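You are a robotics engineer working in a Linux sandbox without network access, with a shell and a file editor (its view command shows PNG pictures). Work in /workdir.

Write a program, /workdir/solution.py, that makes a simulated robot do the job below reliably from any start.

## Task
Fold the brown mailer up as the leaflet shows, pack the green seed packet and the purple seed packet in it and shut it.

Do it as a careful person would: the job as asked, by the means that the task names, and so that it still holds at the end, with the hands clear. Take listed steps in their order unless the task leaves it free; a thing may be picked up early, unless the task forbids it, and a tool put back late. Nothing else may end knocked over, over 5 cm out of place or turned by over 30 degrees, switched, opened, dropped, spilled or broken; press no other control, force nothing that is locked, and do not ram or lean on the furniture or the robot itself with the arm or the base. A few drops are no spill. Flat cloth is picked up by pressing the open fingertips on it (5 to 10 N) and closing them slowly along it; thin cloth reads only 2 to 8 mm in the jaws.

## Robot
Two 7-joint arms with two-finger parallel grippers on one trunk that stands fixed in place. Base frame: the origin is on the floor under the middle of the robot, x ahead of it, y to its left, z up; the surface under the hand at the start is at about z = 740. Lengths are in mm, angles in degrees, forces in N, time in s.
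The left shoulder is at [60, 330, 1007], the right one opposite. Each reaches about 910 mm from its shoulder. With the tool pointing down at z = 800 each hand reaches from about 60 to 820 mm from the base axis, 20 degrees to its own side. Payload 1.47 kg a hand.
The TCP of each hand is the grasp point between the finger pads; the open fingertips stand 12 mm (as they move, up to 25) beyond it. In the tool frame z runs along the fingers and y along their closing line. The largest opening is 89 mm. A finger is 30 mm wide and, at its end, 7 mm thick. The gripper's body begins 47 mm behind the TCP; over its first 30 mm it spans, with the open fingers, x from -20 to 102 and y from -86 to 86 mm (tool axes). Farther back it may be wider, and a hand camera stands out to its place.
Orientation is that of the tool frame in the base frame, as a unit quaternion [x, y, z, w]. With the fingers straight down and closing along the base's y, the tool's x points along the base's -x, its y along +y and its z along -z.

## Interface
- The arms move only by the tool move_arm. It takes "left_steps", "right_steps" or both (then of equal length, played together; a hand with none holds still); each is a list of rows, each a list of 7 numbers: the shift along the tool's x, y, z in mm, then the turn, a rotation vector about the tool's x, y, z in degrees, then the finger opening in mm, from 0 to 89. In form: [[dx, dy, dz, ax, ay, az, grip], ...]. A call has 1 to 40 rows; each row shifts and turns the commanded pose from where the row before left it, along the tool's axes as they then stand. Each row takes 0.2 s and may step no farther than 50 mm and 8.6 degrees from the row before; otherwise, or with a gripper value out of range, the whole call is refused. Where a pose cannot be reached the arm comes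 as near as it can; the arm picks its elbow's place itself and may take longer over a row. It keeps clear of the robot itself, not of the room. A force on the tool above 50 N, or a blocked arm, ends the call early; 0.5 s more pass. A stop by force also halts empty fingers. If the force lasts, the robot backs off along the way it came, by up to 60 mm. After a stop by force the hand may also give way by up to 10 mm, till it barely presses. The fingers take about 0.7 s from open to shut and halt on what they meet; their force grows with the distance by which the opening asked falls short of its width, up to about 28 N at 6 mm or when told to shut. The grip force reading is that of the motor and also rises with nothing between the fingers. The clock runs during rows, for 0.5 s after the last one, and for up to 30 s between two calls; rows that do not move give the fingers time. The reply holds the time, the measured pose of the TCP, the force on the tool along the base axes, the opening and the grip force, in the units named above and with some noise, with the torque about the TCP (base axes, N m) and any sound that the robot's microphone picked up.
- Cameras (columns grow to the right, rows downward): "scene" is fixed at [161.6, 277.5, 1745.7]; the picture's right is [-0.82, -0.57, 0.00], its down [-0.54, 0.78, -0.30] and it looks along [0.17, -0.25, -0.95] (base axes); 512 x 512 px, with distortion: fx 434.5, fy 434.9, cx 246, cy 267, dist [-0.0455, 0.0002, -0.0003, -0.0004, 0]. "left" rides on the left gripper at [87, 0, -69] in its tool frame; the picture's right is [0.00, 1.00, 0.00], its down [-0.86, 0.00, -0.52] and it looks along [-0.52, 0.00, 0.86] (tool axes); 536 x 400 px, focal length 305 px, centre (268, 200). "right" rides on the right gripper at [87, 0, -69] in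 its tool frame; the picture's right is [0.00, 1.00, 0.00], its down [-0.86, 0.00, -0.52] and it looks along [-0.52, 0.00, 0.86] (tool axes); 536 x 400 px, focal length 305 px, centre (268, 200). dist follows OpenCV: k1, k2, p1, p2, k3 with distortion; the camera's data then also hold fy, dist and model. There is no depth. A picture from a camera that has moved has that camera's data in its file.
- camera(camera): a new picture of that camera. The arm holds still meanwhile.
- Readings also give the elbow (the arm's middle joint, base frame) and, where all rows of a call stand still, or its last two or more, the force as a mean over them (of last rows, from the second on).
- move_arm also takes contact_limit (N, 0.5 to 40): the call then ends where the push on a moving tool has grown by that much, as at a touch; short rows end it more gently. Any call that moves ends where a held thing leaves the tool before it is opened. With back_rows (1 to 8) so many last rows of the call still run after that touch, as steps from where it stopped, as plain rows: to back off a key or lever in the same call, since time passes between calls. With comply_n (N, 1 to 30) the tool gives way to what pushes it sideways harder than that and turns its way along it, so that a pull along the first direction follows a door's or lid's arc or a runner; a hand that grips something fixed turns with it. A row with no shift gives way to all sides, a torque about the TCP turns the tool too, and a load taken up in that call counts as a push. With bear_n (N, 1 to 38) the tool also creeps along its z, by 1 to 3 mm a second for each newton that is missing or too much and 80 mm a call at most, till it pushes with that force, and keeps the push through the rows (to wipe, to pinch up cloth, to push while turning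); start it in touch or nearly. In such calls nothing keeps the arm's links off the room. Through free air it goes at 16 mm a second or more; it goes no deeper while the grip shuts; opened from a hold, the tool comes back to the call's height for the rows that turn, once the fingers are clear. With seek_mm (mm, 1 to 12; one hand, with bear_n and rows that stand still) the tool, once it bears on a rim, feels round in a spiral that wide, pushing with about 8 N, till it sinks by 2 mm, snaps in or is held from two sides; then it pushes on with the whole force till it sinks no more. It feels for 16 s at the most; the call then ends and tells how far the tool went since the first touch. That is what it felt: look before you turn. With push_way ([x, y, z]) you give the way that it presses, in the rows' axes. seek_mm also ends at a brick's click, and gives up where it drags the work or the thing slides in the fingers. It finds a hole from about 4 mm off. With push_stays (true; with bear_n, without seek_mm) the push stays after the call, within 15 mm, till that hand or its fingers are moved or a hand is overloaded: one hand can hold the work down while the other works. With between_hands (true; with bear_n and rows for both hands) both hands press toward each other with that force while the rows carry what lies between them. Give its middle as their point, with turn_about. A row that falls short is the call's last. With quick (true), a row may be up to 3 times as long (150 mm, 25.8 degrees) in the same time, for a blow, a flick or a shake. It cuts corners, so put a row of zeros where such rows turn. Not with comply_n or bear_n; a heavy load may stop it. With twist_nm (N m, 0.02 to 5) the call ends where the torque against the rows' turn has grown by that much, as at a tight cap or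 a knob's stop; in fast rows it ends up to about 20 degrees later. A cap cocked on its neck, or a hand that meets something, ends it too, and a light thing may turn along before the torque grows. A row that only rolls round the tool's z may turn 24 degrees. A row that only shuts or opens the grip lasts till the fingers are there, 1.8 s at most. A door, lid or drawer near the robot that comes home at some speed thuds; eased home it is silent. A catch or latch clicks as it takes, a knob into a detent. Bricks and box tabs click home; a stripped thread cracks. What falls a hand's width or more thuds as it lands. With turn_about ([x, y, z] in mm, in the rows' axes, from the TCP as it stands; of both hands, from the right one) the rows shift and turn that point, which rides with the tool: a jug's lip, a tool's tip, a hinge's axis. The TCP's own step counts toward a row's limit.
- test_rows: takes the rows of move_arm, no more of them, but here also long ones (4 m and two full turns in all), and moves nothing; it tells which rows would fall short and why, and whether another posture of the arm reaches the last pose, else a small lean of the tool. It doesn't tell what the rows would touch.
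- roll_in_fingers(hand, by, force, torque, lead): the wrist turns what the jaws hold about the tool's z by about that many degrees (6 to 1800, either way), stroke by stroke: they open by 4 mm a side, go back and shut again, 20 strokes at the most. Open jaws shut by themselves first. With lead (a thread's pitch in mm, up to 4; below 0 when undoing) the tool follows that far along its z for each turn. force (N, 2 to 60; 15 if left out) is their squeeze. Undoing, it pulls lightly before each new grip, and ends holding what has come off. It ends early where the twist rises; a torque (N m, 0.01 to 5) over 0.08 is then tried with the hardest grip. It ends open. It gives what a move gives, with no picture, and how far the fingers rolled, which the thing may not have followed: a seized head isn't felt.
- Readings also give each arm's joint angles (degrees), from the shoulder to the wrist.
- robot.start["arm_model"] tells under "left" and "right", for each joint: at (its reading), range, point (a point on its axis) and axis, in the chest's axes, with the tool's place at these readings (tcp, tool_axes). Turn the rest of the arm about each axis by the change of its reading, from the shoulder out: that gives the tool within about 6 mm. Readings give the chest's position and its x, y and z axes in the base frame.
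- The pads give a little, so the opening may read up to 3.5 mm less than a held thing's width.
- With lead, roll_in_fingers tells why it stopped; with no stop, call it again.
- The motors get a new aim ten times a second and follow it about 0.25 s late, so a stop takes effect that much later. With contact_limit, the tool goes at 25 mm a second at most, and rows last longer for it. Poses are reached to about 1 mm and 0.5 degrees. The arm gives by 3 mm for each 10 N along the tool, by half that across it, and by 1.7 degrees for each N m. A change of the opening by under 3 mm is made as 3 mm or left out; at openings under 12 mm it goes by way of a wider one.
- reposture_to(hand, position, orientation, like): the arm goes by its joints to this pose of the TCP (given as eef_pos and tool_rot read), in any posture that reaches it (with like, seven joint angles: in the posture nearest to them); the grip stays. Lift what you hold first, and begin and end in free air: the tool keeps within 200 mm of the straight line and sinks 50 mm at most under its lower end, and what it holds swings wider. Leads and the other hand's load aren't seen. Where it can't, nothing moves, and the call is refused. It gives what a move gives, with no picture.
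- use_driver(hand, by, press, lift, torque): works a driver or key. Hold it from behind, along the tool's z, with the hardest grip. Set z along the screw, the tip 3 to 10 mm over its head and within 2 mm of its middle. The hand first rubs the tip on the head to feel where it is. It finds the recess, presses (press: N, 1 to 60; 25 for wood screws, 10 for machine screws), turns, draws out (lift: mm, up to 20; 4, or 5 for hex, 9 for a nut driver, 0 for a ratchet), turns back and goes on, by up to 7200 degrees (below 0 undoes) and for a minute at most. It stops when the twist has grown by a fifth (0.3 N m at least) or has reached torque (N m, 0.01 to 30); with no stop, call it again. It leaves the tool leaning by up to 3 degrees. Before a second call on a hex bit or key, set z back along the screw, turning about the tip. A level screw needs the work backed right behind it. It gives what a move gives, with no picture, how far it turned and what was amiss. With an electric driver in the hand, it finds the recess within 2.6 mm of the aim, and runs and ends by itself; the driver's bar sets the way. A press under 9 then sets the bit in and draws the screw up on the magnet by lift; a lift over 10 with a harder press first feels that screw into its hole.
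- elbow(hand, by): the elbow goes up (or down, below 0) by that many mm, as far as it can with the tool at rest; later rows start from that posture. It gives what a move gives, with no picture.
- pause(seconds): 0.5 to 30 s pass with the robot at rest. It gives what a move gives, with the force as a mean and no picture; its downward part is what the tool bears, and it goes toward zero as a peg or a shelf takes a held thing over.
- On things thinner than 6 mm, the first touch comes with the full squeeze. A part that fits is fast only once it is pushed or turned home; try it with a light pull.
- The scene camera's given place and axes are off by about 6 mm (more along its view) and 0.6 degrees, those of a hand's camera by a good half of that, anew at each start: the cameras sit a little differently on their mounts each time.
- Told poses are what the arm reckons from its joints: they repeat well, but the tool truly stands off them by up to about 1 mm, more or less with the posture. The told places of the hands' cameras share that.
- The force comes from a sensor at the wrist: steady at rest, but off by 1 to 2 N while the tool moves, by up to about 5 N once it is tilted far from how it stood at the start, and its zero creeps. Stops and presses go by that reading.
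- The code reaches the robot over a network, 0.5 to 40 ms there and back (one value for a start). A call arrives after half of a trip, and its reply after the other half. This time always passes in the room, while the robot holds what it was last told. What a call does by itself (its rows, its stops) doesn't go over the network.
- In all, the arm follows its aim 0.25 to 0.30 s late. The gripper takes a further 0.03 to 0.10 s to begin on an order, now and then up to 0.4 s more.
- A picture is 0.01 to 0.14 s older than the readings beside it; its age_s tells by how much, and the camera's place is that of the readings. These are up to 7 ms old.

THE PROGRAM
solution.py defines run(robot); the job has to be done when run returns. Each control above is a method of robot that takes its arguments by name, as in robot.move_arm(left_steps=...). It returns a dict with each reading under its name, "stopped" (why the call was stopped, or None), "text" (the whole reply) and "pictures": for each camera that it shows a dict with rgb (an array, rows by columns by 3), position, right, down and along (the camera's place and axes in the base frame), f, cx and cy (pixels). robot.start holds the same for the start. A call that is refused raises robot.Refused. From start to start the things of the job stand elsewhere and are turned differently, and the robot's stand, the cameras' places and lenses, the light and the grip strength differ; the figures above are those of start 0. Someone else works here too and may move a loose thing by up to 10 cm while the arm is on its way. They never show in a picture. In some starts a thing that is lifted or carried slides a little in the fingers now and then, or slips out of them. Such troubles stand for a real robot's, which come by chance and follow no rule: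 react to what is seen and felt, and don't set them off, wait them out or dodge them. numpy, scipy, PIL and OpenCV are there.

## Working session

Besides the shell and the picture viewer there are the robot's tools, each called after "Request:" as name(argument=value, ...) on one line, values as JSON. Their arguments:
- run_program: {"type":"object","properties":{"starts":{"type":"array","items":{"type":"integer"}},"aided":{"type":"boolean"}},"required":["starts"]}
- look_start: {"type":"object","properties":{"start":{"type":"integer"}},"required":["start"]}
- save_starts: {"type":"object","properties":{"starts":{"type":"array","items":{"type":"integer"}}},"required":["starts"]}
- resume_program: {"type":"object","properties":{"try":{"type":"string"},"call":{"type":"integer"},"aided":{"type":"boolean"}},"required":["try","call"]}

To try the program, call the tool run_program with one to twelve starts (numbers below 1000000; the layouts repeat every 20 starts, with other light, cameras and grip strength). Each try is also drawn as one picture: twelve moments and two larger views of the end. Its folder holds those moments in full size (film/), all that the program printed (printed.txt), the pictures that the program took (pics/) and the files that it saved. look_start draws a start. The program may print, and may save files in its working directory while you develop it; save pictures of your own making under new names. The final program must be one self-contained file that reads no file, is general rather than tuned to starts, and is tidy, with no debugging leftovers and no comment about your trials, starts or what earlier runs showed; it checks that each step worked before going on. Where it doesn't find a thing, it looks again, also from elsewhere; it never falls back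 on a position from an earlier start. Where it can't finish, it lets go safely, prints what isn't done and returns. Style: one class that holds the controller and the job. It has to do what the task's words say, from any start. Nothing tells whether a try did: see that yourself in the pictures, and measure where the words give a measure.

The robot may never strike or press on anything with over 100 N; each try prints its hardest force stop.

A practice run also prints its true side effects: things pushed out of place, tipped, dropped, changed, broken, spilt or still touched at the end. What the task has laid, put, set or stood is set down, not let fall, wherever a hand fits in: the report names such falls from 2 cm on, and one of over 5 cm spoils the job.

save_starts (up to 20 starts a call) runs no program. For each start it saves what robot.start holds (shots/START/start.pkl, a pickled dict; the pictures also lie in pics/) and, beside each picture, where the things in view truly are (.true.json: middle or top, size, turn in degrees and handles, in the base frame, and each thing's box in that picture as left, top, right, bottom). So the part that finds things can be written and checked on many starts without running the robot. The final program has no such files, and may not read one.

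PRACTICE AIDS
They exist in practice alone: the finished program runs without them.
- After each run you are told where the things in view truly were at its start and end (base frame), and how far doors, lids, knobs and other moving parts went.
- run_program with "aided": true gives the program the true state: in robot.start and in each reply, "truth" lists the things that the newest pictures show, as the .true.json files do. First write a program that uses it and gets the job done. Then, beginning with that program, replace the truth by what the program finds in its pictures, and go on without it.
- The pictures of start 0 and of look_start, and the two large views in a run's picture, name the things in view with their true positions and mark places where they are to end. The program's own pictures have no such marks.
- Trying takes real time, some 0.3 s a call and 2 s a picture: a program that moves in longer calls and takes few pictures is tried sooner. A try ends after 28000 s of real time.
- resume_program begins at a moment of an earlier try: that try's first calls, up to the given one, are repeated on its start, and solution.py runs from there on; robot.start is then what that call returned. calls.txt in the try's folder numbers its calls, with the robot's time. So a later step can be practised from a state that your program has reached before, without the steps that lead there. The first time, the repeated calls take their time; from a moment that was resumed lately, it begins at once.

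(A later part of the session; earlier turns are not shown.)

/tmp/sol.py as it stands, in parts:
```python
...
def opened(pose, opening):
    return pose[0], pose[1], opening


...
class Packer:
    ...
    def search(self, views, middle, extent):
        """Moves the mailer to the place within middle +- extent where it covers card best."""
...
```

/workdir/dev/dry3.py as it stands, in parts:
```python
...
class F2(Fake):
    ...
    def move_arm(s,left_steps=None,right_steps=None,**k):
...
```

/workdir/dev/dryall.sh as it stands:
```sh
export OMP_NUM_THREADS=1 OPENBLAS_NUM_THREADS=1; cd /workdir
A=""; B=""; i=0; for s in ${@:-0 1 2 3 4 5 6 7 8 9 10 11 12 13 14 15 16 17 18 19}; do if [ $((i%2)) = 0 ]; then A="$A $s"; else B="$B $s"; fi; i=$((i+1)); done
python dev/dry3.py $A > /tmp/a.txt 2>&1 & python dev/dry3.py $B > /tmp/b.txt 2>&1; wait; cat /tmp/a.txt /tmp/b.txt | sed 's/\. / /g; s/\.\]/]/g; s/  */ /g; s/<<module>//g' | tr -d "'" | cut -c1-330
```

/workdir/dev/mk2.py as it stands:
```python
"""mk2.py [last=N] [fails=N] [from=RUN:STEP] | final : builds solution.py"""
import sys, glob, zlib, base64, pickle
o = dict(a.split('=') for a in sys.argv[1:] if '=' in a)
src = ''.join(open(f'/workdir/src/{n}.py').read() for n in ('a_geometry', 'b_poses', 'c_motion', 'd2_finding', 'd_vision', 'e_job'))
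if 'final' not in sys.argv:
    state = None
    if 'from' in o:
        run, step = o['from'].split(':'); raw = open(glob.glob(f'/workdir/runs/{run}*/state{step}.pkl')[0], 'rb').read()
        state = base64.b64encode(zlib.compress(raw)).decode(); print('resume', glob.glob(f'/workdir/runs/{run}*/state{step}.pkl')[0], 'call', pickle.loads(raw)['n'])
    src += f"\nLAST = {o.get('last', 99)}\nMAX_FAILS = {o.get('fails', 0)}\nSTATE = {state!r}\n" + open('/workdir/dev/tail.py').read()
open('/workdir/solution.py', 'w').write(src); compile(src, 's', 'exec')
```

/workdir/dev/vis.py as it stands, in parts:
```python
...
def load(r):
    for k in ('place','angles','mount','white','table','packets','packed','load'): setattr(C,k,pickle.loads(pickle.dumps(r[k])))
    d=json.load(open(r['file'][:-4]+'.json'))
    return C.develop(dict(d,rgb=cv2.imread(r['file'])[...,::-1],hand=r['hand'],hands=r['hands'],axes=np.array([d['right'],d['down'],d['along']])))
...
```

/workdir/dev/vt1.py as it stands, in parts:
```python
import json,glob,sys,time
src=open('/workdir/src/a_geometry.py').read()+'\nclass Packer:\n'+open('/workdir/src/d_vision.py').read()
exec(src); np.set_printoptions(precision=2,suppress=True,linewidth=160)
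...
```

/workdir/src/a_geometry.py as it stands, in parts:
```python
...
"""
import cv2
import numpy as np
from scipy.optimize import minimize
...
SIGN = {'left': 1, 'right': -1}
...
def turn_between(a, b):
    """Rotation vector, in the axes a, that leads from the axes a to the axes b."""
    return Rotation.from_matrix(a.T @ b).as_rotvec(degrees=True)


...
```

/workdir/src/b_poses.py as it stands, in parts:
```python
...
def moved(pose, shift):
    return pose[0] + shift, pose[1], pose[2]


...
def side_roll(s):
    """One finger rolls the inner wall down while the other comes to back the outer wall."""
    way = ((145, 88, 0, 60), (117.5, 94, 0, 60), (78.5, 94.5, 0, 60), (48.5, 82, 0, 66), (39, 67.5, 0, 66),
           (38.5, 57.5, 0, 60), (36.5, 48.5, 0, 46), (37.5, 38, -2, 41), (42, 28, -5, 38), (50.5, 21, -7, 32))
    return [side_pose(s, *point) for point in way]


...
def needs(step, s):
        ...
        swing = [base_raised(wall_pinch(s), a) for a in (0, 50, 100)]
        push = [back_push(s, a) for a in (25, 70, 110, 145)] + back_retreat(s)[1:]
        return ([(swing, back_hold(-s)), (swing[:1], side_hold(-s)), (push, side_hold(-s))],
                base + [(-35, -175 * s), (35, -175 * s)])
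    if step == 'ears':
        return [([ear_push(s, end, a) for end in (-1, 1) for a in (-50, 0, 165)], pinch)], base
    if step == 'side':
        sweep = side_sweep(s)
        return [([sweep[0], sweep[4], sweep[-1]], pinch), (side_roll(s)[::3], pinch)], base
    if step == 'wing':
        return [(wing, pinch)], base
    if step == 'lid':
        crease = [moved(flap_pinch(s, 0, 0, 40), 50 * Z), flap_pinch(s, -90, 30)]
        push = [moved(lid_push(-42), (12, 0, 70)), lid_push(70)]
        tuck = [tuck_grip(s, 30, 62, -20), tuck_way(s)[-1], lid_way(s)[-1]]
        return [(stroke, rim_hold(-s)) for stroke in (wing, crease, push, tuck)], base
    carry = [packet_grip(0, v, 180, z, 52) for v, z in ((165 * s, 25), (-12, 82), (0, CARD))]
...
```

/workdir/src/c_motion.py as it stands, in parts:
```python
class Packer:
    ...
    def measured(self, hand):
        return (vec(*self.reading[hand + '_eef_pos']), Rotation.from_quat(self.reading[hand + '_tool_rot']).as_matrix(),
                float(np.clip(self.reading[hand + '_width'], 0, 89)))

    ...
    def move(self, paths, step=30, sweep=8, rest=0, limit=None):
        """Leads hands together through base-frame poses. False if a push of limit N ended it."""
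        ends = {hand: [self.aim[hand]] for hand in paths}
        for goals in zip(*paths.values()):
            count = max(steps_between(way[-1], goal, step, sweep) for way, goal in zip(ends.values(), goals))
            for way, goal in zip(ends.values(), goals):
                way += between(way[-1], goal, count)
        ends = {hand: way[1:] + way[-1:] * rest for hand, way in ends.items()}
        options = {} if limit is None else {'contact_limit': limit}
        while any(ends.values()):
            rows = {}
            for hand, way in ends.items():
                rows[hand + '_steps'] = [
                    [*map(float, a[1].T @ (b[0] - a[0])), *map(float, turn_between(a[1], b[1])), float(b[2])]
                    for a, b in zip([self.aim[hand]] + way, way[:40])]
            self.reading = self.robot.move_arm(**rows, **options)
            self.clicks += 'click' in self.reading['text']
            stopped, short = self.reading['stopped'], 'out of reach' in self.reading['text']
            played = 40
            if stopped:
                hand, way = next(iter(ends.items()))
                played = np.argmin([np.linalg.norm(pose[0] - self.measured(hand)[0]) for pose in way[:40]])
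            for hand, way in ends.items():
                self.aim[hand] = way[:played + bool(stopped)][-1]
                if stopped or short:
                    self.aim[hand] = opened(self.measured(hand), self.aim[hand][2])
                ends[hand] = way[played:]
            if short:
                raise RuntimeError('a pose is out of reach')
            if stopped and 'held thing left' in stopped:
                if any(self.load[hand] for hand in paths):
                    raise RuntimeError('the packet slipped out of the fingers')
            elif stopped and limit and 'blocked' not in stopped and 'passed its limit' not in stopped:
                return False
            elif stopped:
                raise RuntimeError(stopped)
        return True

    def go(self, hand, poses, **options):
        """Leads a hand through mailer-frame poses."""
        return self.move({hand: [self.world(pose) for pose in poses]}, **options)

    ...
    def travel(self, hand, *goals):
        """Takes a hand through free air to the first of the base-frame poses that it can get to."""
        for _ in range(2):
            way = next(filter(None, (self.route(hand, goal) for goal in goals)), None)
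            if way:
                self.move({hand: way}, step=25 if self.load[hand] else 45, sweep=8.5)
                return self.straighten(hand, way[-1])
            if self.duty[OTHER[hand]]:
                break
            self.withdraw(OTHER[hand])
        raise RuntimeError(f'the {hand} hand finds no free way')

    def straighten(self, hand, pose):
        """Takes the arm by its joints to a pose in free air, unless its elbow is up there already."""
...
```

```bash
cd /workdir; awk '$1>=28 && $1<=40' runs/044_start3/log.txt | cut -c1-170; awk '$1>=34 && $1<=41' runs/044_start17/log.txt | cut -c1-170
```

```text
28 54s bear<hold l [291.2 110.  767.6] w0.0 F[-1.2  1.5  5.3] | r [422.2  27.7 965.9] w0.0 F[-0.4  0.3  0.2]  
29 55s bear<hold l [291.1 110.1 767.5] w0.0 F[-1.3  1.3  7.4] | r [422.2  27.7 965.9] w0.0 F[-0.1  0.4  0.4]  
30 58s travel<hover<hold<bring l [291.2 110.  767.5] w0.0 F[-1.1  1.7  7.6] | r [414.4 -59.9 822. ] w0.0 F[0.1 0.1 0.5]  
31 60s hold<bring<bring l [291.2 110.  767.5] w0.0 F[-1.2  1.1  7.2] | r [414.2 -59.8 782.3] w0.0 F[-0.1  0.1  0.3]  
32 61s hold<bring<bring l [291.1 110.1 767.7] w0.0 F[-0.1  0.4  0.7] | r [414.3 -59.4 767.5] w0.0 F[0.  0.2 1.3] stopped in row 6 (right hand): the force on the tool chan
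33 62s bear<hold l [291.1 110.1 767.7] w0.0 F[-0.2  0.4  0.6] | r [414.3 -59.3 767.4] w0.0 F[-1.9 -0.8  5. ]  
34 63s bear<hold l [291.1 110.  767.7] w0.0 F[-0.1  0.4  0.5] | r [414.3 -59.3 767.3] w0.0 F[-2.5 -1.7  7.7]  
35 65s bring<bring<station<fold_front l [319.3 123.7 767.8] w0.0 F[-0.2  0.1 -0.1] | r [392.3 -73.1 767.3] w0.0 F[2.3 0.7 5.7]  
36 65s bear<let_go l [319.2 123.2 767.7] w0.0 F[0.5 1.1 2.2] | r [392.1 -73.1 767.3] w0.0 F[2.1 0.8 5.8]  
37 66s bear<let_go l [319.2 122.9 767.5] w0.0 F[-1.2  1.4  5.5] | r [392.1 -73.2 767.3] w0.0 F[2.3 0.7 5.6]  
38 68s let_go<bring l [318.4 123.5 810.3] w0.0 F[-0.3  0.  -0.2] | r [391.9 -73.2 767.3] w0.0 F[2.  0.4 6.2]  
39 69s let_go<bring l [318.5 123.5 810. ] w0.0 F[-0.4  0.1 -0.1] | r [390.1 -73.8 809.5] w0.0 F[-0.5  0.5  0.2]  
40 72s withdraw<look<bring<bring l [318.5 123.5 810. ] w0.0 F[ 0.   0.2 -0.4] | r [ 330.7 -421.1 1069.6] w0.0 F[-0.1  0.2  0.4]  
34 59s bear<hold l [347.9 199.6 767.6] w0.0 F[0.1 0.  0.7] | r [530.7  94.8 767. ] w0.0 F[-1.5 -1.1  5.1]  
35 60s bear<hold l [347.9 199.6 767.6] w0.0 F[ 0.  -0.1  0.7] | r [530.7  94.8 766.9] w0.0 F[-0.2 -0.3  5.6]  
36 61s bear<hold l [347.9 199.6 767.6] w0.0 F[ 0.1 -0.1  0.6] | r [530.7  94.8 766.9] w0.0 F[-0.8 -1.   7.2]  
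37 64s bring<bring<station<fold_front l [409.6 303.8 767.7] w0.0 F[ 0.   0.  -0.1] | r [482.3 105.2 767.1] w0.0 F[ 0.7 -2.   7.8]  
38 65s bear<let_go l [409.6 303.5 767.4] w0.0 F[-1.5  0.2  4.7] | r [482.3 105.2 767.1] w0.0 F[ 1.7 -1.3  7.1]  
39 66s let_go<bring l [408.8 303.5 811. ] w0.0 F[0. 0. 0.] | r [482.3 105.2 767.1] w0.0 F[ 1.5 -1.5  7.3]  
40 67s bear<let_go l [408.8 303.5 810.6] w0.0 F[ 0.  -0.1 -0.1] | r [482.3 105.2 767.1] w0.0 F[ 1.4 -1.6  7.4]  
41 67s bear<let_go l [408.8 303.5 810.6] w0.0 F[0. 0. 0.] | r [482.3 105.2 767.1] w0.0 F[ 1.8 -0.5  6. ]  
```

```bash
cd /workdir; awk '$1>=127 && $1<=132' runs/043_start7/log.txt | cut -c1-150; python - <<'E'
p='src/c_motion.py'; s=open(p).read()
a=s.index("        options = {} if limit is None"); b=s.index("    def go(self, hand, poses")
s=s[:a]+'''        options = {} if limit is None else {'contact_limit': limit}
        while any(ends.values()):
            rows = {hand + '_steps': [
                [*map(float, a[1].T @ (b[0] - a[0])), *map(float, turn_between(a[1], b[1])), float(b[2])]
                for a, b in zip([self.aim[hand]] + way, way[:40])] for hand, way in ends.items()}
            self.reading = self.robot.move_arm(**rows, **options)
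            self.clicks += 'click' in self.reading['text']
            stopped, short = self.reading['stopped'], 'out of reach' in self.reading['text']
            row = re.search(r'row (\\d+)', stopped or '')
            played = int(row.group(1)) if row else 40
            for hand, way in ends.items():
                self.aim[hand], ends[hand] = way[:max(1, played)][-1], way[max(1, played - bool(stopped)):]
            if stopped or short:
                if self.after_stop(stopped or 'a pose is out of reach', paths, limit):
                    return False
        return True

    def after_stop(self, why, moving, limit):
        """A stop takes the push off both hands: renews the holder's. True if it was a touch."""
        meant = dict(self.aim)
        self.aim = {hand: opened(self.measured(hand), meant[hand][2]) for hand in SIGN}
        touch = bool(limit) and 'changed' in why
        if 'held thing left' in why:
            if any(self.load[hand] for hand in moving):
                raise RuntimeError('the packet slipped out of the fingers')
        elif not touch:
            raise RuntimeError(why)
        for hand in SIGN:
            if self.duty[hand] and hand not in moving:
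                self.move({hand: [meant[hand]]})
        return touch

'''+s[b:]
open(p,'w').write(s)
p='src/a_geometry.py'; s=open(p).read()
s=s.replace("import cv2\n","import re\n\nimport cv2\n")
open(p,'w').write(s)
E
cat runs/04[34]*/log.txt | grep -o "stopped.*" | sed 's/[0-9.]\+/N/g' | sort | uniq -c; grep -h -o "stopped[^|]*" runs/0[123]*/printed.txt | sed 's/[0-9.]\+/N/g' | cut -c1-200| sort | uniq -c | sort -rn | head
```

```text
127 243s bear<let_go l [297.3 186.  793.2] w3.0 F[-4.7  0.6  5.7] | r [358.6 -19.2 766.3] w60.4 F[0.  1.  7.6]  
128 243s bear<let_go l [297.4 186.  793.2] w3.0 F[-4.6  0.7  6.2] | r [358.6 -19.2 766.3] w60.4 F[1.5 0.3 5.5]  
129 245s let_go<fold_back l [299.3 185.5 793. ] w2.7 F[-0.3  0.1 -0.2] | r [356.3 -20.8 791.1] w59.7 F[0.  0.4 0.2] stopped in row 3 (right hand): the
130 246s let_go<fold_back l [299.1 185.4 793. ] w2.7 F[-0.3  0.  -0.2] | r [357.7 -20.7 808.7] w59.7 F[-0.1  0.2  0.2]  
131 251s withdraw<bring<bring<station l [299.2 185.4 793. ] w2.7 F[-0.4  0.2  0.2] | r [ 329.8 -421.1 1069.9] w59.7 F[0.1 0.4 0.5]  
132 252s bring<bring l [299.3 185.5 796. ] w2.7 F[-0.6  0.   0.3] | r [ 329.9 -420.6 1069.7] w59.7 F[-0.1  0.3  0.3]  
      6 stopped in row N (left hand): the force on the tool changed by as much as was asked; the commanded pose now lies on the row's line, as far along as the tool got 
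      6 stopped in row N (right hand): the force on the tool changed by as much as was asked; the commanded pose now lies on the row's line, as far along as the tool got 
      1 stopped in row N (right hand): the held thing left the tool; the commanded pose is now the measured one 
      6 stopped in row N (left hand): the force on the tool passed its limit a
      4 stopped in row N (right hand): the held thing left the tool; the comma
      3 stopped', 'text', 'time_s', 'chest position', 'chest axes', 'truth', 'pictures']
      1 stopped', 'text', 'time_s', 'left_eef_pos', 'left_tool_rot', 'left_wrist_force', 'left_wrist_torque', 'left_width', 'left_finger_force', 'left_joint angles', 'left_elbow', 'right_eef_pos', 'right_tool
      1 stopped in row N (right hand): the force on the tool passed its limit at N N (the readin
      1 stopped in row N (right hand): the arm was blocked; the commanded pose
      1 stopped in row N (left hand): the held thing left the tool; the commanded pose is now the 
      1 stopped in row N (left hand): the held thing left the tool; the comman
```

```bash
cd /workdir; python - <<'E'
p='src/c_motion.py'; s=open(p).read()
a=s.index("            stopped, short = self.reading['stopped']"); b=s.index("    def after_stop(")
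s=s[:a]+'''            why = self.reading['stopped'] or ('out of reach' in self.reading['text'] and 'a pose is out of reach')
            row = re.search(r'row (\\d+)', why or '')
            played = int(row.group(1)) if row else 40
            self.aim.update({hand: way[:played][-1] for hand, way in ends.items()})
            if why:
                rest_of_way = {hand: way[played - 1:] or way[-1:] for hand, way in ends.items()}
                return not self.after_stop(why, paths, limit) and self.move(rest_of_way, step, sweep, 0, limit)
            ends = {hand: way[40:] for hand, way in ends.items()}
        return True

'''+s[b:]
s=s.replace('''                return self.straighten(hand, way[-1])
''','''                self.straighten(hand, way[-1])
                self.aim[hand] = opened(self.measured(hand), way[-1][2])
                return
''')
open(p,'w').write(s)
p='src/b_poses.py'; s=open(p).read()
s=s.replace("return [([sweep[0], sweep[4], sweep[-1]], pinch), (side_roll(s)[::3], pinch)], base","return [([moved(sweep[0], 60 * Z), sweep[0], sweep[4], sweep[-1]], pinch), (side_roll(s)[::3], pinch)], base")
open(p,'w').write(s)
E
bash dev/dryall.sh 3 17; python dev/mk2.py last=8 fails=1
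```

```text
--- 3 [352 25 36] [355 25 20]lr front:l [355 40 20]r back:r [400 -5 20]r ears:l [415 -5 0]r ears:r [415 10 0]l side:r [370 -20 10]l side:l [385 -5 -20]l pack:r pack:r [430 -50 -10]l lid:l wing:r lid:l {obst: (-35, pick<pack)} t=689 cpu=41
--- 17 [439 147 60] [445 205 20]lr front:r PARK[397 -29 76]->[ 365.2 -182.5 25.8] [430 190 10]l back:l ears:r [430 145 0]l ears:l [430 145 10]r side:l PARK[ 516 -104 194]->[ 635.6 -183.6 14.3] side:r [430 160 10]l pack:r pack:r [400 115 20]l lid:r wing:l lid:r {} t=743 cpu=37
```

Request:
run_program(starts=[3,17], aided=true)

```text
start 3: the program ran to its end; ended at 629 s after 329 calls; force stops 0; side effects: seed box front is still touched; picture: runs/045_start3/film.png
truly, at the start (base frame, mm): brown mailer middle [352.0, 25.0, 741.0], turned -54.0 degrees; seed packet middle [311.0, -291.0, 749.0], turned 109.0 degrees; brown mailer inside top [355.0, 28.0, 743.0], turned -54.0 degrees; seed packet middle [497.0, -255.0, 749.0], turned 69.0 degrees; drive brush middle [436.0, -373.0, 769.0], turned -90.0 degrees; short brush middle [420.0, -441.0, 769.0], turned -90.0 degrees; roller rest middle [420.0, -406.0, 747.0], turned -90.0 degrees; brusher frame middle [457.0, -593.0, 791.0], turned -90.0 degrees; brusher leaflet middle [694.0, -593.0, 873.0], turned -90.0 degrees; brown mailer back wall middle [417.0, 72.0, 741.0], turned to -0.0 degrees (shut 90.0, open 0.0); brown mailer right back ear middle [472.0, -7.0, 741.0], turned to 0.0 degrees (shut 90.0, open 0.0); brown mailer right outer wall middle [416.0, -63.0, 741.0], turned to -0.0 degrees (shut 90.0, open 0.0); brown mailer left back ear middle [359.0, 149.0, 741.0], turned to 0.0 degrees (shut 90.0, open 0.0); brown mailer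 front wall middle [288.0, -21.0, 741.0], turned to 0.0 degrees (shut 90.0, open 0.0); brown mailer lid middle [480.0, 118.0, 741.0], turned to -0.0 degrees (shut 90.0, open 0.0); brown mailer left outer wall middle [288.0, 114.0, 741.0], turned to -0.0 degrees (shut 90.0, open 0.0)
truly, at the end (base frame, mm): brown mailer middle [399.0, 69.0, 742.0], turned -71.0 degrees; seed packet middle [311.0, -291.0, 749.0], turned 109.0 degrees; brown mailer inside top [402.0, 70.0, 743.0], turned -71.0 degrees; seed packet middle [497.0, -255.0, 749.0], turned 69.0 degrees; brown mailer right front ear middle [397.0, -10.0, 771.0], turned to 93.2 degrees (shut 90.0, open 0.0); brown mailer front wall middle [352.0, 53.0, 772.0], turned to 89.8 degrees (shut 90.0, open 0.0); brown mailer right back ear middle [454.0, 11.0, 774.0], turned to 93.1 degrees (shut 90.0, open 0.0); brown mailer right outer wall middle [435.0, -34.0, 742.0], turned to 0.6 degrees (shut 90.0, open 0.0); brown mailer back wall middle [450.0, 87.0, 772.0], turned to 79.6 degrees (shut 90.0, open 0.0); brown mailer tuck flap middle [475.0, 96.0, 921.0], turned to -0.0 degrees (shut 90.0, open 0.0); brown mailer right wall top middle [446.0, -66.0, 742.0], turned to -0.1 degrees (shut 90.0, open 0.0); brown mailer left front ear middle [347.0, 130.0, 771.0], turned to 89.8 degrees (shut 90.0, open 0.0); brown mailer right lid wing middle [493.0, 8.0, 848.0], turned to 0.4 degrees (shut 90.0, open 0.0); brown mailer lid middle [463.0, 92.0, 848.0], turned to 0.2 degrees (shut 90.0, open 0.0); brown mailer left inner wall middle [369.0, 152.0, 805.0], turned to 66.6 degrees (shut 90.0, open 0.0); brown mailer left back ear middle [405.0, 150.0, 774.0], turned to 92.4 degrees (shut 90.0, open 0.0)
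truly, parts that move: brown mailer back wall turns from 90 (shut) to 0 (open) degrees: -0 at the start, -0 to 145.1 on the way, 79.6 at the end; brown mailer right back ear turns from 90 (shut) to 0 (open) degrees: 0 at the start, -20.2 to 158.7 on the way, 93.1 at the end; brown mailer right outer wall turns from 90 (shut) to 0 (open) degrees: -0 at the start, -0.2 to 10.1 on the way, 0.6 at the end; brown mailer left back ear turns from 90 (shut) to 0 (open) degrees: 0 at the start, -20.2 to 158.5 on the way, 92.4 at the end; brown mailer front wall turns from 90 (shut) to 0 (open) degrees: 0 at the start, 0 to 152.8 on the way, 89.8 at the end; brown mailer lid turns from 90 (shut) to 0 (open) degrees: -0 at the start, -1 to 1.5 on the way, 0.2 at the end; brown mailer left outer wall turns from 90 (shut) to 0 (open) degrees: -0 at the start, -0 to 90.6 on the way, 51 at the end; brown mailer right inner wall turns from 90 (shut) to 0 (open) degrees: -0 at the start, -0 to 0.8 on the way, 0.1 at the end
ight']
  [61] l sees q=0.91 at [355.4  25.5  27.1] err [1.4 0.5 0.1] 
  [80] l sees q=0.96 at [354.4  24.2  23. ] err [0.4 0.2 0. ] 
  [82] r sees q=0.83 at [354.9  24.8  22.8] err [ 0.9  0.8 -0.2] 
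  [92] l sees q=0.90 at [355.3  24.1  23.1] err [ 0.3 -1.9  0.1] FW=0/0
  [107] l sees q=0.84 at [359.3  25.3  22.3] err [ 0.3 -2.7  0.3] FW=19/19
  [118] l sees q=0.90 at [359.2  27.1  22.4] err [0.2 0.1 0.4] FW=91/91 RFE=-14/-28
== 2 fold the back wall up call 124 t=201 cpu=6
  [127] l sees q=0.95 at [357.   25.8  22.4] err [ 0.  -0.2  0.4] FW=92/91 RFE=-14/-28 BW=0/-0
  [127] bring [357.   25.8  22.4] -> [355.  25.  10.] by ['right']
  [129] r sees q=0.87 at [356.6  26.3  22.1] err [-0.4  0.3  0.1] 
  [144] l sees q=0.93 at [356.1  26.3  10.3] err [0.1 0.3 0.3] 
  [156] r sees q=0.95 at [358.   25.9  10.2] err [ 1.  -0.1  0.2] 
  [175] r sees q=0.92 at [359.4  25.9  10.2] err [ 2.4 -0.1 -0.8] tilt 1 BW=33/31
  [188] l sees q=0.88 at [356.9  26.6  10.7] err [-0.1  0.6 -0.3] 
  [198] l sees q=0.87 at [357.4  26.8  11. ] err [ 0.4  0.8 -0. ] BW=87/86
  [208] let_go<fold_back: stopped=stopped in row 3 (right hand): the held thing left the tool; the commanded pose is now the measured one  
== 3 turn the first two ears in call 210 t=357 cpu=11
  [210] bring [357.4  26.8  11. ] -> [385.  55.   0.] by ['right']
  [226] l sees q=0.84 at [385.5  54.8   0.2] err [ 0.5 -0.2  0.2] 
  [238] r sees q=0.89 at [388.6  54.3   0.2] err [1.6 0.3 0.2] RFE=-28/-28
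  [250] r sees q=0.94 at [389.2  54.3   0.2] err [2.2 0.3 0.2] RFE=94/93 RBE=94/93
== 4 turn the other two ears in call 251 t=449 cpu=13
  [251] bring [389.2  54.3   0.2] -> [415.  55.   0.] by ['left']
  [258] r sees q=0.90 at [413.8  55.1  -0.2] err [ 1.8  0.1 -0.2] 
  [270] l sees q=0.71 at [415.1  55.6  -0.2] err [ 1.1 -0.4 -0.2] LFE=-29/-28
  [282] l sees q=0.75 at [416.5  55.2   0.1] err [ 1.5 -0.8  0.1] LFE=93/96 LBE=91/93
== 5 fold the first side call 283 t=525 cpu=15
  [283] bring [416.5  55.2   0.1] -> [400.  70.  20.] by ['right']
  [290] l sees q=0.86 at [399.3  69.4  20. ] err [ 1.3 -0.6 -0. ] 
  [292] l sees q=0.88 at [398.8  70.   20. ] err [ 0.8  0.  -0. ] 
  [294] l sees q=0.87 at [399.4  69.8  20. ] err [ 1.4 -0.2  0. ] LFE=94/96 LBE=92/93
  [306] l sees q=0.87 at [400.3  68.3  20.3] err [ 1.3 -0.7  1.3] LFE=92/96
  [329] l sees q=0.64 at [399.3  69.   19.9] err [0.3 0.  0.9] LIW=90/67
fold the first side: the left wall stands at 51 degrees only
     check:1332 < fold_side:1503 [329]
too many failures

start 17: the program ran to its end; ended at 291 s after 175 calls; force stops 0; side effects: seed box right inner is still touched; picture: runs/045_start17/film.png
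truly, at the start (base frame, mm): brown mailer middle [439.0, 147.0, 742.0], turned -30.0 degrees; seed packet middle [397.0, -29.0, 749.0], turned -14.0 degrees; brown mailer inside top [441.0, 150.0, 743.0], turned -30.0 degrees; seed packet middle [516.0, -104.0, 749.0], turned 104.0 degrees; brown mailer right front ear middle [483.0, 31.0, 742.0], turned to -0.0 degrees (shut 90.0, open 0.0); divider middle [495.0, 411.0, 789.0], turned 0.0 degrees; brown mailer left back ear middle [394.0, 262.0, 742.0], turned to 0.0 degrees (shut 90.0, open 0.0); drive brush middle [536.0, -273.0, 769.0], turned -90.0 degrees; brown mailer left lid wing middle [439.0, 328.0, 742.0], turned to -0.0 degrees (shut 90.0, open 0.0); brown mailer back wall middle [478.0, 216.0, 742.0], turned to 0.0 degrees (shut 90.0, open 0.0); brown mailer front wall middle [399.0, 78.0, 742.0], turned to 0.0 degrees (shut 90.0, open 0.0); brown mailer left outer wall middle [344.0, 201.0, 742.0], turned to 0.0 degrees (shut 90.0, open 0.0); brown mailer lid middle [517.0, 284.0, 742.0], turned to 0.0 degrees (shut 90.0, open 0.0); brown mailer left wall top middle [315.0, 218.0, 742.0], turned to -0.0 degrees (shut 90.0, open 0.0); brown mailer right wall top middle [563.0, 76.0, 742.0], turned to 0.0 degrees (shut 90.0, open 0.0); brown mailer right outer wall middle [533.0, 93.0, 742.0], turned to 0.0 degrees (shut 90.0, open 0.0)
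truly, at the end (base frame, mm): brown mailer middle [491.0, 159.0, 742.0], turned -90.0 degrees; seed packet middle [397.0, -29.0, 749.0], turned -14.0 degrees; brown mailer inside top [495.0, 159.0, 743.0], turned -90.0 degrees; seed packet middle [516.0, -104.0, 749.0], turned 104.0 degrees; brown mailer right inner wall middle [491.0, -16.0, 741.0], turned to 0.7 degrees (shut 90.0, open 0.0); brown mailer right wall top middle [491.0, 17.0, 741.0], turned to -0.6 degrees (shut 90.0, open 0.0); brown mailer right outer wall middle [491.0, 50.0, 742.0], turned to -0.0 degrees (shut 90.0, open 0.0); brown mailer right front ear middle [429.0, 65.0, 769.0], turned to -23.8 degrees (shut 90.0, open 0.0); brown mailer right back ear middle [564.0, 63.0, 757.0], turned to 1.4 degrees (shut 90.0, open 0.0); brown mailer right lid wing middle [632.0, 70.0, 799.0], turned to 1.1 degrees (shut 90.0, open 0.0); brown mailer front wall middle [437.0, 159.0, 771.0], turned to 81.1 degrees (shut 90.0, open 0.0); brown mailer back wall middle [566.0, 159.0, 758.0], turned to 32.1 degrees (shut 90.0, open 0.0); brown mailer lid middle [632.0, 160.0, 799.0], turned to -0.9 degrees (shut 90.0, open 0.0); brown mailer left front ear middle [429.0, 254.0, 769.0], turned to -23.4 degrees (shut 90.0, open 0.0); brown mailer left lid wing middle [632.0, 249.0, 798.0], turned to 0.1 degrees (shut 90.0, open 0.0); brown mailer left back ear middle [564.0, 256.0, 757.0], turned to 0.2 degrees (shut 90.0, open 0.0)
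truly, parts that move: brown mailer right front ear turns from 90 (shut) to 0 (open) degrees: -0 at the start, -44.7 to 0.1 on the way, -23.8 at the end; brown mailer left back ear turns from 90 (shut) to 0 (open) degrees: 0 at the start, 0 to 0.2 on the way, 0.2 at the end; brown mailer left lid wing turns from 90 (shut) to 0 (open) degrees: -0 at the start, -0 to 0.1 on the way, 0.1 at the end; brown mailer back wall turns from 90 (shut) to 0 (open) degrees: 0 at the start, 0 to 90.4 on the way, 32.1 at the end; brown mailer front wall turns from 90 (shut) to 0 (open) degrees: 0 at the start, 0 to 150.9 on the way, 81.1 at the end; brown mailer left outer wall turns from 90 (shut) to 0 (open) degrees: 0 at the start, 0 to 0.6 on the way, 0 at the end; brown mailer lid turns from 90 (shut) to 0 (open) degrees: 0 at the start, -0.9 to 0.7 on the way, -0.9 at the end; brown mailer left wall top turns from 90 (shut) to 0 (open) degrees: -0 at the start, -0 to 0.5 on the way, 0.2 at the end
== 0 find the mailer call 0 t=0 cpu=0
  calibrated table 740.0 [  2.5   2.5 -13.4   0.2   0.1  -0.2] [ 1.2  2.5  0.4  0.5  0.2 -0.2] q=0.89 at [438.8 147.6  60.1] err [-0.2  0.6  0.1] 
  packets {'green': array([395.9, -30.1,  76.2]), 'purple': array([ 513.9, -105. ,   14.3])} white {'left': array([0.9, 0.9, 0.8]), 'right': array([0.9, 0.9, 0.9])}
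== 1 fold the front wall up call 23 t=45 cpu=3
  [23] bring [438.8 147.6  60.1] -> [445. 205.  20.] by ['left', 'right']
  [25] l sees q=0.96 at [438.2 147.5  60.2] err [-0.8  0.5  0.2] 
  [46] l sees q=0.94 at [439.9 193.6  31.8] err [ 0.9  1.6 -0.2] 
fold the front wall up: the mailer did not follow the hands
     bring:1320 < bring:1857 < station:1083 < fold_front:1340 [46]
  [49] r sees q=0.93 at [441.  191.4  32.1] err [ 2.  -0.6  0.1] FW=7/0
  [49] bring [441.  191.4  32.1] -> [445. 205.  20.] by ['left', 'right']
  [51] l sees q=0.73 at [441.3 193.8  32.6] err [2.3 1.8 0.6] 
  [70] l sees q=0.95 at [442.9 203.3  23.9] err [ 0.9  0.3 -0.1] 
  [72] l sees q=0.78 at [444.5 201.4  23.5] err [ 2.5 -1.6 -0.5] 
  [81] r sees q=0.91 at [440.7 202.3  24.2] err [-2.3 -0.7  0.2] FW=0/0
  [95] r sees q=0.73 at [448.  199.3  24.7] err [-0.  -5.7  0.7] FW=11/20
  [107] r sees q=0.94 at [448.9 204.   24.4] err [ 1.9 -1.   0.4] FW=89/90 LFE=-14/-24
== 2 fold the back wall up call 113 t=199 cpu=6
  [116] l sees q=0.93 at [446.2 205.1  24.3] err [1.2 1.1 0.3] FW=90/90 BW=0/-0
  [116] bring [446.2 205.1  24.3] -> [490. 160.   0.] by ['left']
  [118] l sees q=0.76 at [444.8 204.1  24.4] err [-0.2  0.1  0.4] 
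  [133] r sees q=0.86 at [492.5 157.2   0.2] err [ 0.5 -1.8  0.2] 
  [135] r sees q=0.87 at [493.  156.9   0.2] err [ 1.  -2.1  0.2] 
  [160] r sees q=0.74 at [493.1 157.8  -0. ] err [ 2.1 -1.2 -0. ] BW=34/32
  [175] l sees q=0.88 at [491.4 160.5  -0.1] err [ 0.4  1.5 -0.1] 
fold the back wall up: the left hand finds no free way
     travel:787 < fold_back:1405 [175]
too many failures
```

```bash
cd /workdir; grep "lift_edge" runs/045_start3/log.txt | tail -5| cut -c1-140;  grep "lift_edge" runs/045_start17/log.txt | tail -3| cut -c1-140; grep -A3 "\[306\]" runs/045_start3/printed.txt | cut -c1-150; awk '$1>=295' runs/045_start3/log.txt | cut -c1-180; python dev/vis.py 045_start3 306 329 "crop=(0,60,30,110)" raw=1 k=2.5
```

```text
102 151s lift_edge<fold_front l [284.9  27.6 754. ] w89.2 F[-10.9  -3.8   2.4] | r [393.3  41.3 761.8] w89.2 F[ 0.9  1.1 21.5]  
103 152s lift_edge<fold_front l [285.   27.6 754. ] w89.2 F[-10.7  -3.8   2.4] | r [393.4  41.3 761.8] w89.2 F[ 0.5  0.4 22.1]  
104 152s lift_edge<fold_front l [285.3  27.7 753.9] w89.2 F[-11.7  -4.3   2.7] | r [393.6  41.4 761.8] w89.2 F[ 1.4  1.  21.8]  
105 154s lift_edge<fold_front l [305.7  37.4 799. ] w89.2 F[-7.8 -0.5  2.5] | r [395.1  41.7 761.6] w89.2 F[ 4.1  2.9 19.9]  
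106 155s lift_edge<fold_front l [274.1  23.3 799. ] w88.8 F[-0.3 -0.1 -0.3] | r [395.1  41.7 761.6] w89.2 F[ 4.   2.6 20.3]  
92 148s lift_edge<fold_front l [481.9 220.2 761.5] w89.2 F[ 0.2  0.6 21.2] | r [397.5 151.1 753.6] w89.2 F[-10.1  -6.2   3.6]  
93 150s lift_edge<fold_front l [483.6 221.5 761.7] w89.2 F[ 4.7  1.7 19.1] | r [419.5 160.3 800.5] w88.8 F[-5.3 -3.3  2.9]  
94 151s lift_edge<fold_front l [483.6 221.5 761.7] w89.2 F[ 4.3  1.7 19.7] | r [388.3 145.6 800.6] w88.8 F[-0.2 -0.2  0.5]  
  [306] l sees q=0.87 at [400.3  68.3  20.3] err [ 1.3 -0.7  1.3] LFE=92/96
  [329] l sees q=0.64 at [399.3  69.   19.9] err [0.3 0.  0.9] LIW=90/67
fold the first side: the left wall stands at 51 degrees only
     check:1332 < fold_side:1503 [329]
295 557s travel<fold_side l [302.8 288.9 841.1] w0.0 F[-0.1 -0.2 -0.5] | r [367.4  10.6 790.7] w2.8 F[-1.7 -0.2  8.1]  
296 559s fold_side l [302.8 290.  781.1] w0.0 F[-0.1 -0.2 -0.1] | r [370.4   1.6 795.7] w2.8 F[0.6 1.4 2.7]  
297 560s fold_side l [313.1 259.3 781. ] w0.0 F[-0.1  0.1 -0.5] | r [370.3   1.5 795.7] w2.8 F[0.5 1.6 3.1]  
298 562s fold_side l [316.7 250.1 802.8] w0.0 F[-0.4  0.9 -0.6] | r [367.7   9.  790.9] w2.8 F[-0.6 -0.9  7.6]  
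299 562s bear<fold_side l [316.7 250.  802.7] w0.0 F[-0.2  0.6 -0.7] | r [367.7   9.2 790.8] w2.8 F[-1.5 -2.  10.6]  
300 563s bear<fold_side l [316.7 250.  802.7] w0.0 F[-0.3  0.5 -0.7] | r [367.7   9.2 790.8] w2.8 F[-1.6 -1.6 12. ]  
301 566s fold_side l [337.2 193.2 856.3] w0.0 F[-0.3  0.4 -0.8] | r [367.7   9.3 790.8] w2.8 F[-1.3 -1.  12.3]  
302 571s ease<fold_side l [365.6 115.7 824.9] w0.0 F[-0.2  1.7  3.5] | r [367.9   9.3 790.7] w2.8 F[-1.  -2.1 11.4]  
303 576s fold_side<<module> l [365.3 115.1 824.5] w0.0 F[-0.3  0.2  2.3] | r [367.7   9.8 789.9] w2.8 F[-0.7 -0.2  8.4]  
304 579s fold_side l [319.3 243.1 885.3] w0.0 F[ 0.3 -0.3 -0.5] | r [367.7   9.9 789.9] w2.8 F[-0.7 -0.7  9.5]  
305 584s travel<look<fold_side l [372.1 110.9 978.1] w0.0 F[ 0.5  0.2 -0.3] | r [367.7  10.  789.9] w2.8 F[-0.5  0.   8.6]  
307 593s travel<fold_side l [320.3 239.  903.6] w60.4 F[ 0.2  0.  -0.4] | r [367.7  10.  789.8] w2.8 F[-0.7 -0.8  9.2]  
308 594s fold_side l [323.1 230.  848.7] w60.4 F[ 0.3  0.1 -0.1] | r [367.7  10.1 789.8] w2.8 F[-0.7 -0.3  8.7]  
309 598s fold_side l [361.9 130.2 818.9] w60.4 F[0.3 0.5 2.1] | r [367.7  10.1 789.8] w2.8 F[-0.6 -0.4  9.6]  
310 601s ease<fold_side l [362.6 126.  787.9] w32.0 F[-0.3 -0.8  1. ] | r [367.6  10.2 789.7] w2.8 F[-0.2 -0.1  8.3]  
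311 603s set_grip<fold_side l [362.2 129.7 788. ] w13.2 F[-2.7  9.1  5.8] | r [369.7   6.  789.8] w3.2 F[ 2.1 -7.1 10.4]  
312 604s fold_side l [361.5 131.  787.2] w9.2 F[-1.9 -1.4 12.8] | r [369.7   6.2 789.8] w3.2 F[ 2.3 -6.2  9.4]  
313 607s set_grip<fold_side l [361.1 132.3 787.4] w25.2 F[ 0.5 -0.8 -0.1] | r [368.7   8.7 789.6] w2.8 F[ 0.7 -1.9  9.2]  
314 608s fold_side l [360.3 133.9 848.1] w25.2 F[ 0.2  0.1 -0.5] | r [367.8  10.2 789.6] w2.8 F[0.3 0.6 8.3]  
315 610s set_grip<fold_side l [360.3 133.9 847.8] w0.0 F[ 0.2  0.1 -0.6] | r [367.8  10.1 789.6] w2.8 F[-0.4 -0.8 10. ]  
316 611s fold_side l [366.1 134.7 831. ] w0.0 F[-0.8 -0.4  1.5] | r [367.8  10.1 789.6] w2.8 F[-0.4 -0.1  9.6]  
317 612s bear<fold_side l [366.5 134.  830.5] w0.0 F[-1.7 -0.9  6.8] | r [367.8  10.1 789.6] w2.8 F[0.2 0.7 8.6]  
318 612s bear<fold_side l [367.3 131.9 829.8] w0.0 F[-3.3 -2.2 13.6] | r [367.8  10.1 789.5] w2.8 F[0.8 0.7 6.9]  
319 613s bear<fold_side l [367.8 130.9 829.3] w0.0 F[-4.2 -3.  17.9] | r [367.7  10.1 789.4] w2.8 F[0.4 1.  7.7]  
320 614s bear<fold_side l [368.1 129.8 829.3] w0.0 F[-5.2 -3.9 20.6] | r [367.7  10.1 789.2] w2.8 F[0.2 2.1 7.3]  
321 615s bear<fold_side l [368.5 129.1 828.9] w0.0 F[-5.5 -4.3 22.3] | r [367.7  10.1 789.2] w2.8 F[0.5 1.5 6.4]  
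322 616s bear<fold_side l [368.6 128.3 828.9] w0.0 F[-6.4 -5.7 25.6] | r [367.7  10.1 789.1] w2.8 F[0.2 1.9 7. ]  
323 616s bear<fold_side l [369.2 127.4 828.5] w0.0 F[-7.1 -6.6 29.4] | r [367.9  10.5 789. ] w2.8 F[1.2 3.  5.7]  
324 617s bear<fold_side l [369.4 126.4 828.1] w0.0 F[-6.6 -6.9 30.5] | r [367.9  10.6 788.9] w2.8 F[1.2 1.5 5.9]  
325 618s bear<fold_side l [369.6 126.  827.9] w0.0 F[-8.1 -8.4 33.1] | r [367.9  10.6 788.8] w2.8 F[0.9 3.  5. ]  
326 619s fold_side l [365.7 134.5 860.3] w0.0 F[ 0.1  0.2 -0.5] | r [367.9  10.4 788.7] w2.8 F[-0.3  1.1  6.4]  
327 628s travel<look<fold_side l [373.7 110.9 974.8] w0.0 F[ 0.2  0.1 -0.5] | r [367.7  10.1 788.7] w2.8 F[-0.4  0.9  6.4]  
328 629s travel<look<fold_side l [374.3 109.6 978.4] w0.0 F[ 0.5  0.  -0.5] | r [367.7  10.1 788.7] w2.8 F[-0.8  0.1  7.1]  
```

View /tmp/m.png

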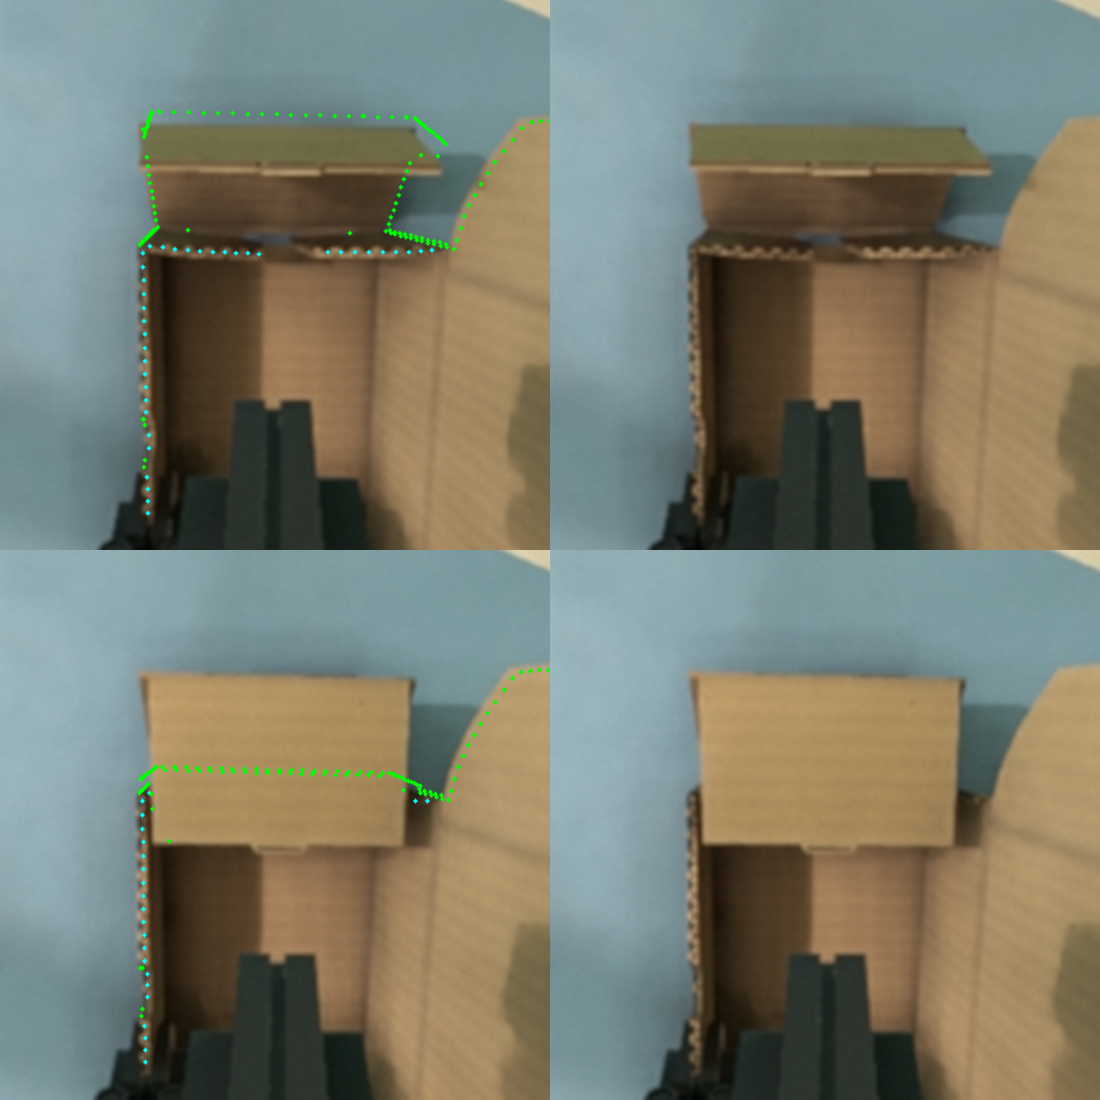

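```bash
cd /workdir; cat dev/e7.py | cut -c1-220; cat dev/side2d.py | head -30 | cut -c1-200
```

```text
SIDE = {1: 'left', -1: 'right'}
def pinch_fw(c, s, v=45):
    h = SIDE[s]; R = lean(90 * s, 15) @ down(90 * s)
    c.posture(h, c.T((-53, (v + 25) * s, 120), R, 36))
    c.go(**{h: [c.T((-53, (v + 12) * s, 75), R, 36), c.T((-53, v * s, 28), R, 36), c.T((-49, v * s, 28), R, 14)]}); c.tare(h)
    c.go(**{h: (*c.cmd[h], 0)}, hold=3)
    c.settle(h, (0, 0, 8), C=(0, 0, .28))
def ear_pose(c, s, w, e, r=None):
    "w: -1 front, +1 back"
    R = lean(90 * s, 45) @ down(180)
    if e <= 90 and r is None: r = 34; a = r * sind(e) - 1.5 * cosd(e) - 15
    else: r = r or np.interp(e, (90, 130), (22, 30)); a = r * sind(e) - 1.5 * cosd(e) + 15
    b = r * cosd(e) + 1.5 * sind(e)
    return c.T((w * (49 - a), s * (75 + b + 4.2), 10), R, 0)
def ear(c, s, w, top=165, wait=0):
    h = SIDE[s]; at = lambda e: ear_pose(c, s, w, e); mv = lambda T, *d: (T[0] + c.F[1] @ V(*d), *T[1:])
    T = mv(at(0), w * 26, 0, 0)
    c.go(**{h: [mv(T, 0, 25 * s, 70), T]}); c.tare(h)
    c.go(**{h: [at(e) for e in range(0, 91, 10)]}, step=10); c.show(h)
    c.go(**{h: [at(e) for e in range(95, top - 14, 10)]}, step=10); c.show(h)
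    c.go(**{h: at(top)}, step=10); c.show(h)
    if wait: c.r.pause(seconds=wait); c.show(h)
    c.go(**{h: [at(e) for e in range(top - 10, 94, -10)] + [mv(at(95), 0, 15 * s, 5), mv(at(95), 0, 60 * s, 70)]}, step=15); c.show(h)
def carry(c, h, x, y, a):
    c.shift(h, (0, 0, 3))
    p, R = c.cmd[h]; o, M = c.F; c.frame(x, y, a); o2, M2 = c.F
    c.go(**{h: (o2 + M2 @ M.T @ (p - o), M2 @ M.T @ R, 0)}, step=15)
    c.settle(h, (0, 0, 8), C=(0, 0, .28))
D=lambda a: V(cosd(a),sind(a))
def chain(t,b):
    p=[V(78.5,1.5)]; 
    for L,a in ((61,t),(6.5,t+b/2),(58,t+b)): p.append(p[-1]+L*D(a))
    return p
FING=np.array([(0,0),(6,0),(12,8),(12,40),(35,60),(25,68),(0,40)],float)
def fingers(tip,l,W):
    y=D(-l); h=D(90-l)      # y outward, h toward the body ; tip = inner finger's tip centre
    inner=[tip+(3-a)*y+b*h for a,b in FING]; outer=[tip+(3+W+a)*y+b*h for a,b in FING]
    c=tip+(3+W/2)*y; t=tipz(W)+47
    body=[c+a*y+b*h for a,b in ((-50,t),(50,t),(50,t+70),(-50,t+70))]
    return [np.array(x) for x in (inner,outer,body)]
def unpinch(c, s):
    h = SIDE[s]; c.shift(h, (0, 0, 2))
    c.go(**{h: (*c.cmd[h], 30)}, hold=3); c.shift(h, (0, 20 * s, 90))

def key(t, b, r, l, W=None):
    p = chain(t, b); f = t + b; n = D(f - 90); tip = p[2] + r * D(f)
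    I = np.vstack([x[:3] for x in fingers(tip, l, 0)[:2 if W == 0 else 1]])
    tip = tip + n * (1.5 - ((I - p[2]) @ n).min())
    if W is None: W = (80.5 - tip[0]) * cosd(l) - (64 - tip[1]) * sind(l) - 3
    return tip, l, W
KA = [(25,15,40),(45,15,40),(65,15,40),(85,15,38),(90,35,38),(90,60,38),(90,85,38),(90,100,38)]
KB = [(55,45,35,0,60),(70,60,35,0,60),(85,75,35,0,66),(90,92,35,0,66),(90,108,36,0,60),(90,120,40,0,46),(90,132,44,-2),(90,145,47,-5),(90,158,48,-7)]
def side(c, s, u=-16):
    h, o = SIDE[s], SIDE[-s]
    def pose(tip, l, W):
        R = lean(90 * s, l) @ down(180)
        return c.T((u, tip[0] * s, tip[1]), R, float(W), c.padoff(R, W + 6, (0, -s, 0)))
    c.go(**{h: [pose((220, 100), 45, 0), pose((220, 26), 45, 0)]}); c.tare(h)
    p, R = c.cmd[o]; O, M = c.F; piv = O + M @ V(0, -78.5 * s, 0)
    def tilt(a):
        A = M @ Rx(a * s) @ M.T
        return piv + A @ (p - piv) + V(0, 0, 2 * (a > 0)), A @ R, 0
    c.go(**{o: tilt(10)}, turn=3)
    c.go(**{h: pose((187, 26), 45, 0)}, step=10)
    c.go(**{o: tilt(0), h: pose(*key(*KA[0], 45, 0))}, turn=3); c.settle(o, (0, 0, 12), C=(0, 0, .28)); c.show(h)
    for k in (KA[1:4], KA[4:6], KA[6:]):
        c.go(**{h: [pose(*key(*x, 45, 0)) for x in k]}, step=10); c.show(h)
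    c.r.pause(seconds=5)
    c.go(**{h: [pose(*key(*x, 45, 0)) for x in KA[-2:3:-1]] + [pose((130, 95), 45, 0), pose((170, 130), 45, 0)]}, step=15); c.show(h)
    c.posture(h, pose((160, 160), 0, 60))
    roll(c, s, u)
def roll(c, s, u=-16):
    h = SIDE[s]
    def pose(tip, l, W):
        R = lean(90 * s, l) @ down(180)
        return c.T((u, tip[0] * s, tip[1]), R, float(W), c.padoff(R, W + 6, (0, -s, 0)))
    c.go(**{h: pose((145, 88), 0, 60)}); c.tare(h); c.verbose = not c.dry
    c.go(**{h: [pose(*key(*k)) for k in KB[:5]]}, step=10); c.show(h)
    for k in KB[5:]: c.go(**{h: pose(*key(*k))}, step=8, turn=4); c.show(h)
    mid = lambda v, l: (c.T((u, v * s, 18), lean(90 * s, l) @ down(180), 14)[:2] + (0,))
    c.go(**{h: (*c.cmd[h], 0)}, hold=3); c.show(h)
    for v, l in ((73.5, -3.5), (75, 0)):
        c.go(**{h: mid(v, l)}, turn=2, hold=1); c.show(h)
    c.go(**{h: (*c.cmd[h], 25)}, hold=3); c.show(h)
    c.up(h, 70); c.show(h)
def seat(c, s):
    h = SIDE[s]; R = down(180)
    c.go(**{h: c.T((-10, 74 * s, 80), R, 0)}, hold=3); c.tare(h)
    c.go(**{h: c.T((-10, 74 * s, 65), R, 0)}, step=8)
    c.settle(h, (0, 0, 22), C=(0, 0, .3), tol=2); print([k for k in c.last if 'left' not in k and 'right' not in k])
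    c.up(h, 60); c.show(h)
def run(robot):
    c = Ctl(robot); c.frame(432, 115, 15)
    if c.dry: c.posture('left', c.T((0, 170, 160), down(180), 0)); pinch_fw(c, -1, 40)
    c.grip['right'] = 0
    roll(c, 1); c.verbose = False; seat(c, 1); c.show('right')
import numpy as np, cv2
exec(open('/workdir/dev/lib1.py').read())
D=lambda a: V(cosd(a),sind(a))
def chain(t,b):
    p=[V(78.5,1.5)]; 
    for L,a in ((61,t),(6.5,t+b/2),(58,t+b)): p.append(p[-1]+L*D(a))
    return p
FING=np.array([(0,0),(6,0),(12,8),(12,40),(35,60),(25,68),(0,40)],float)
def fingers(tip,l,W):
    y=D(-l); h=D(90-l)      # y outward, h toward the body ; tip = inner finger's tip centre
    inner=[tip+(3-a)*y+b*h for a,b in FING]; outer=[tip+(3+W+a)*y+b*h for a,b in FING]
    c=tip+(3+W/2)*y; t=tipz(W)+47
    body=[c+a*y+b*h for a,b in ((-50,t),(50,t),(50,t+70),(-50,t+70))]
    return [np.array(x) for x in (inner,outer,body)]
def key(t,b,r,l,W=None):
    p=chain(t,b); f=t+b; n=D(f-90)
    tip=p[2]+r*D(f); I=fingers(tip,l,0)[0][:4]
    al=(I-p[2])@D(f); tip=tip+n*(1.5-((I[:3]-p[2])@n).min())
    if W is None:
        for W in np.arange(89,8,-.5):
            O=fingers(tip,l,W)[1]; e=np.array([O[0]+(O[-1]-O[0])*k for k in np.linspace(0,1,41)])
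            m=(e-p[0])@D(t)<63
            if m.any() and ((e[m]-p[0])@D(t-90)).min()<1.5: break
    return tip,l,W
K=[(12,38,40,45,14),(25,50,35,45,14),(40,65,32,45,14),(52,80,32,45,30),(62,92,32,40,56),(72,98,34,32),(84,103,36,24),(90,115,38,15),(90,130,40,8),(90,145,40,3),(90,160,40,0),(90,172,40,0),(90,180,40,0
if __name__=='__main__':
    ims=[]
    for k in K:
        tip,l,W=key(*k); print(k,tip,l,W)
        im=np.full((260,300,3),255,np.uint8); P=lambda q:(np.array(q)*[1.1,-1.1]+[5,250]).astype(np.int32)
```

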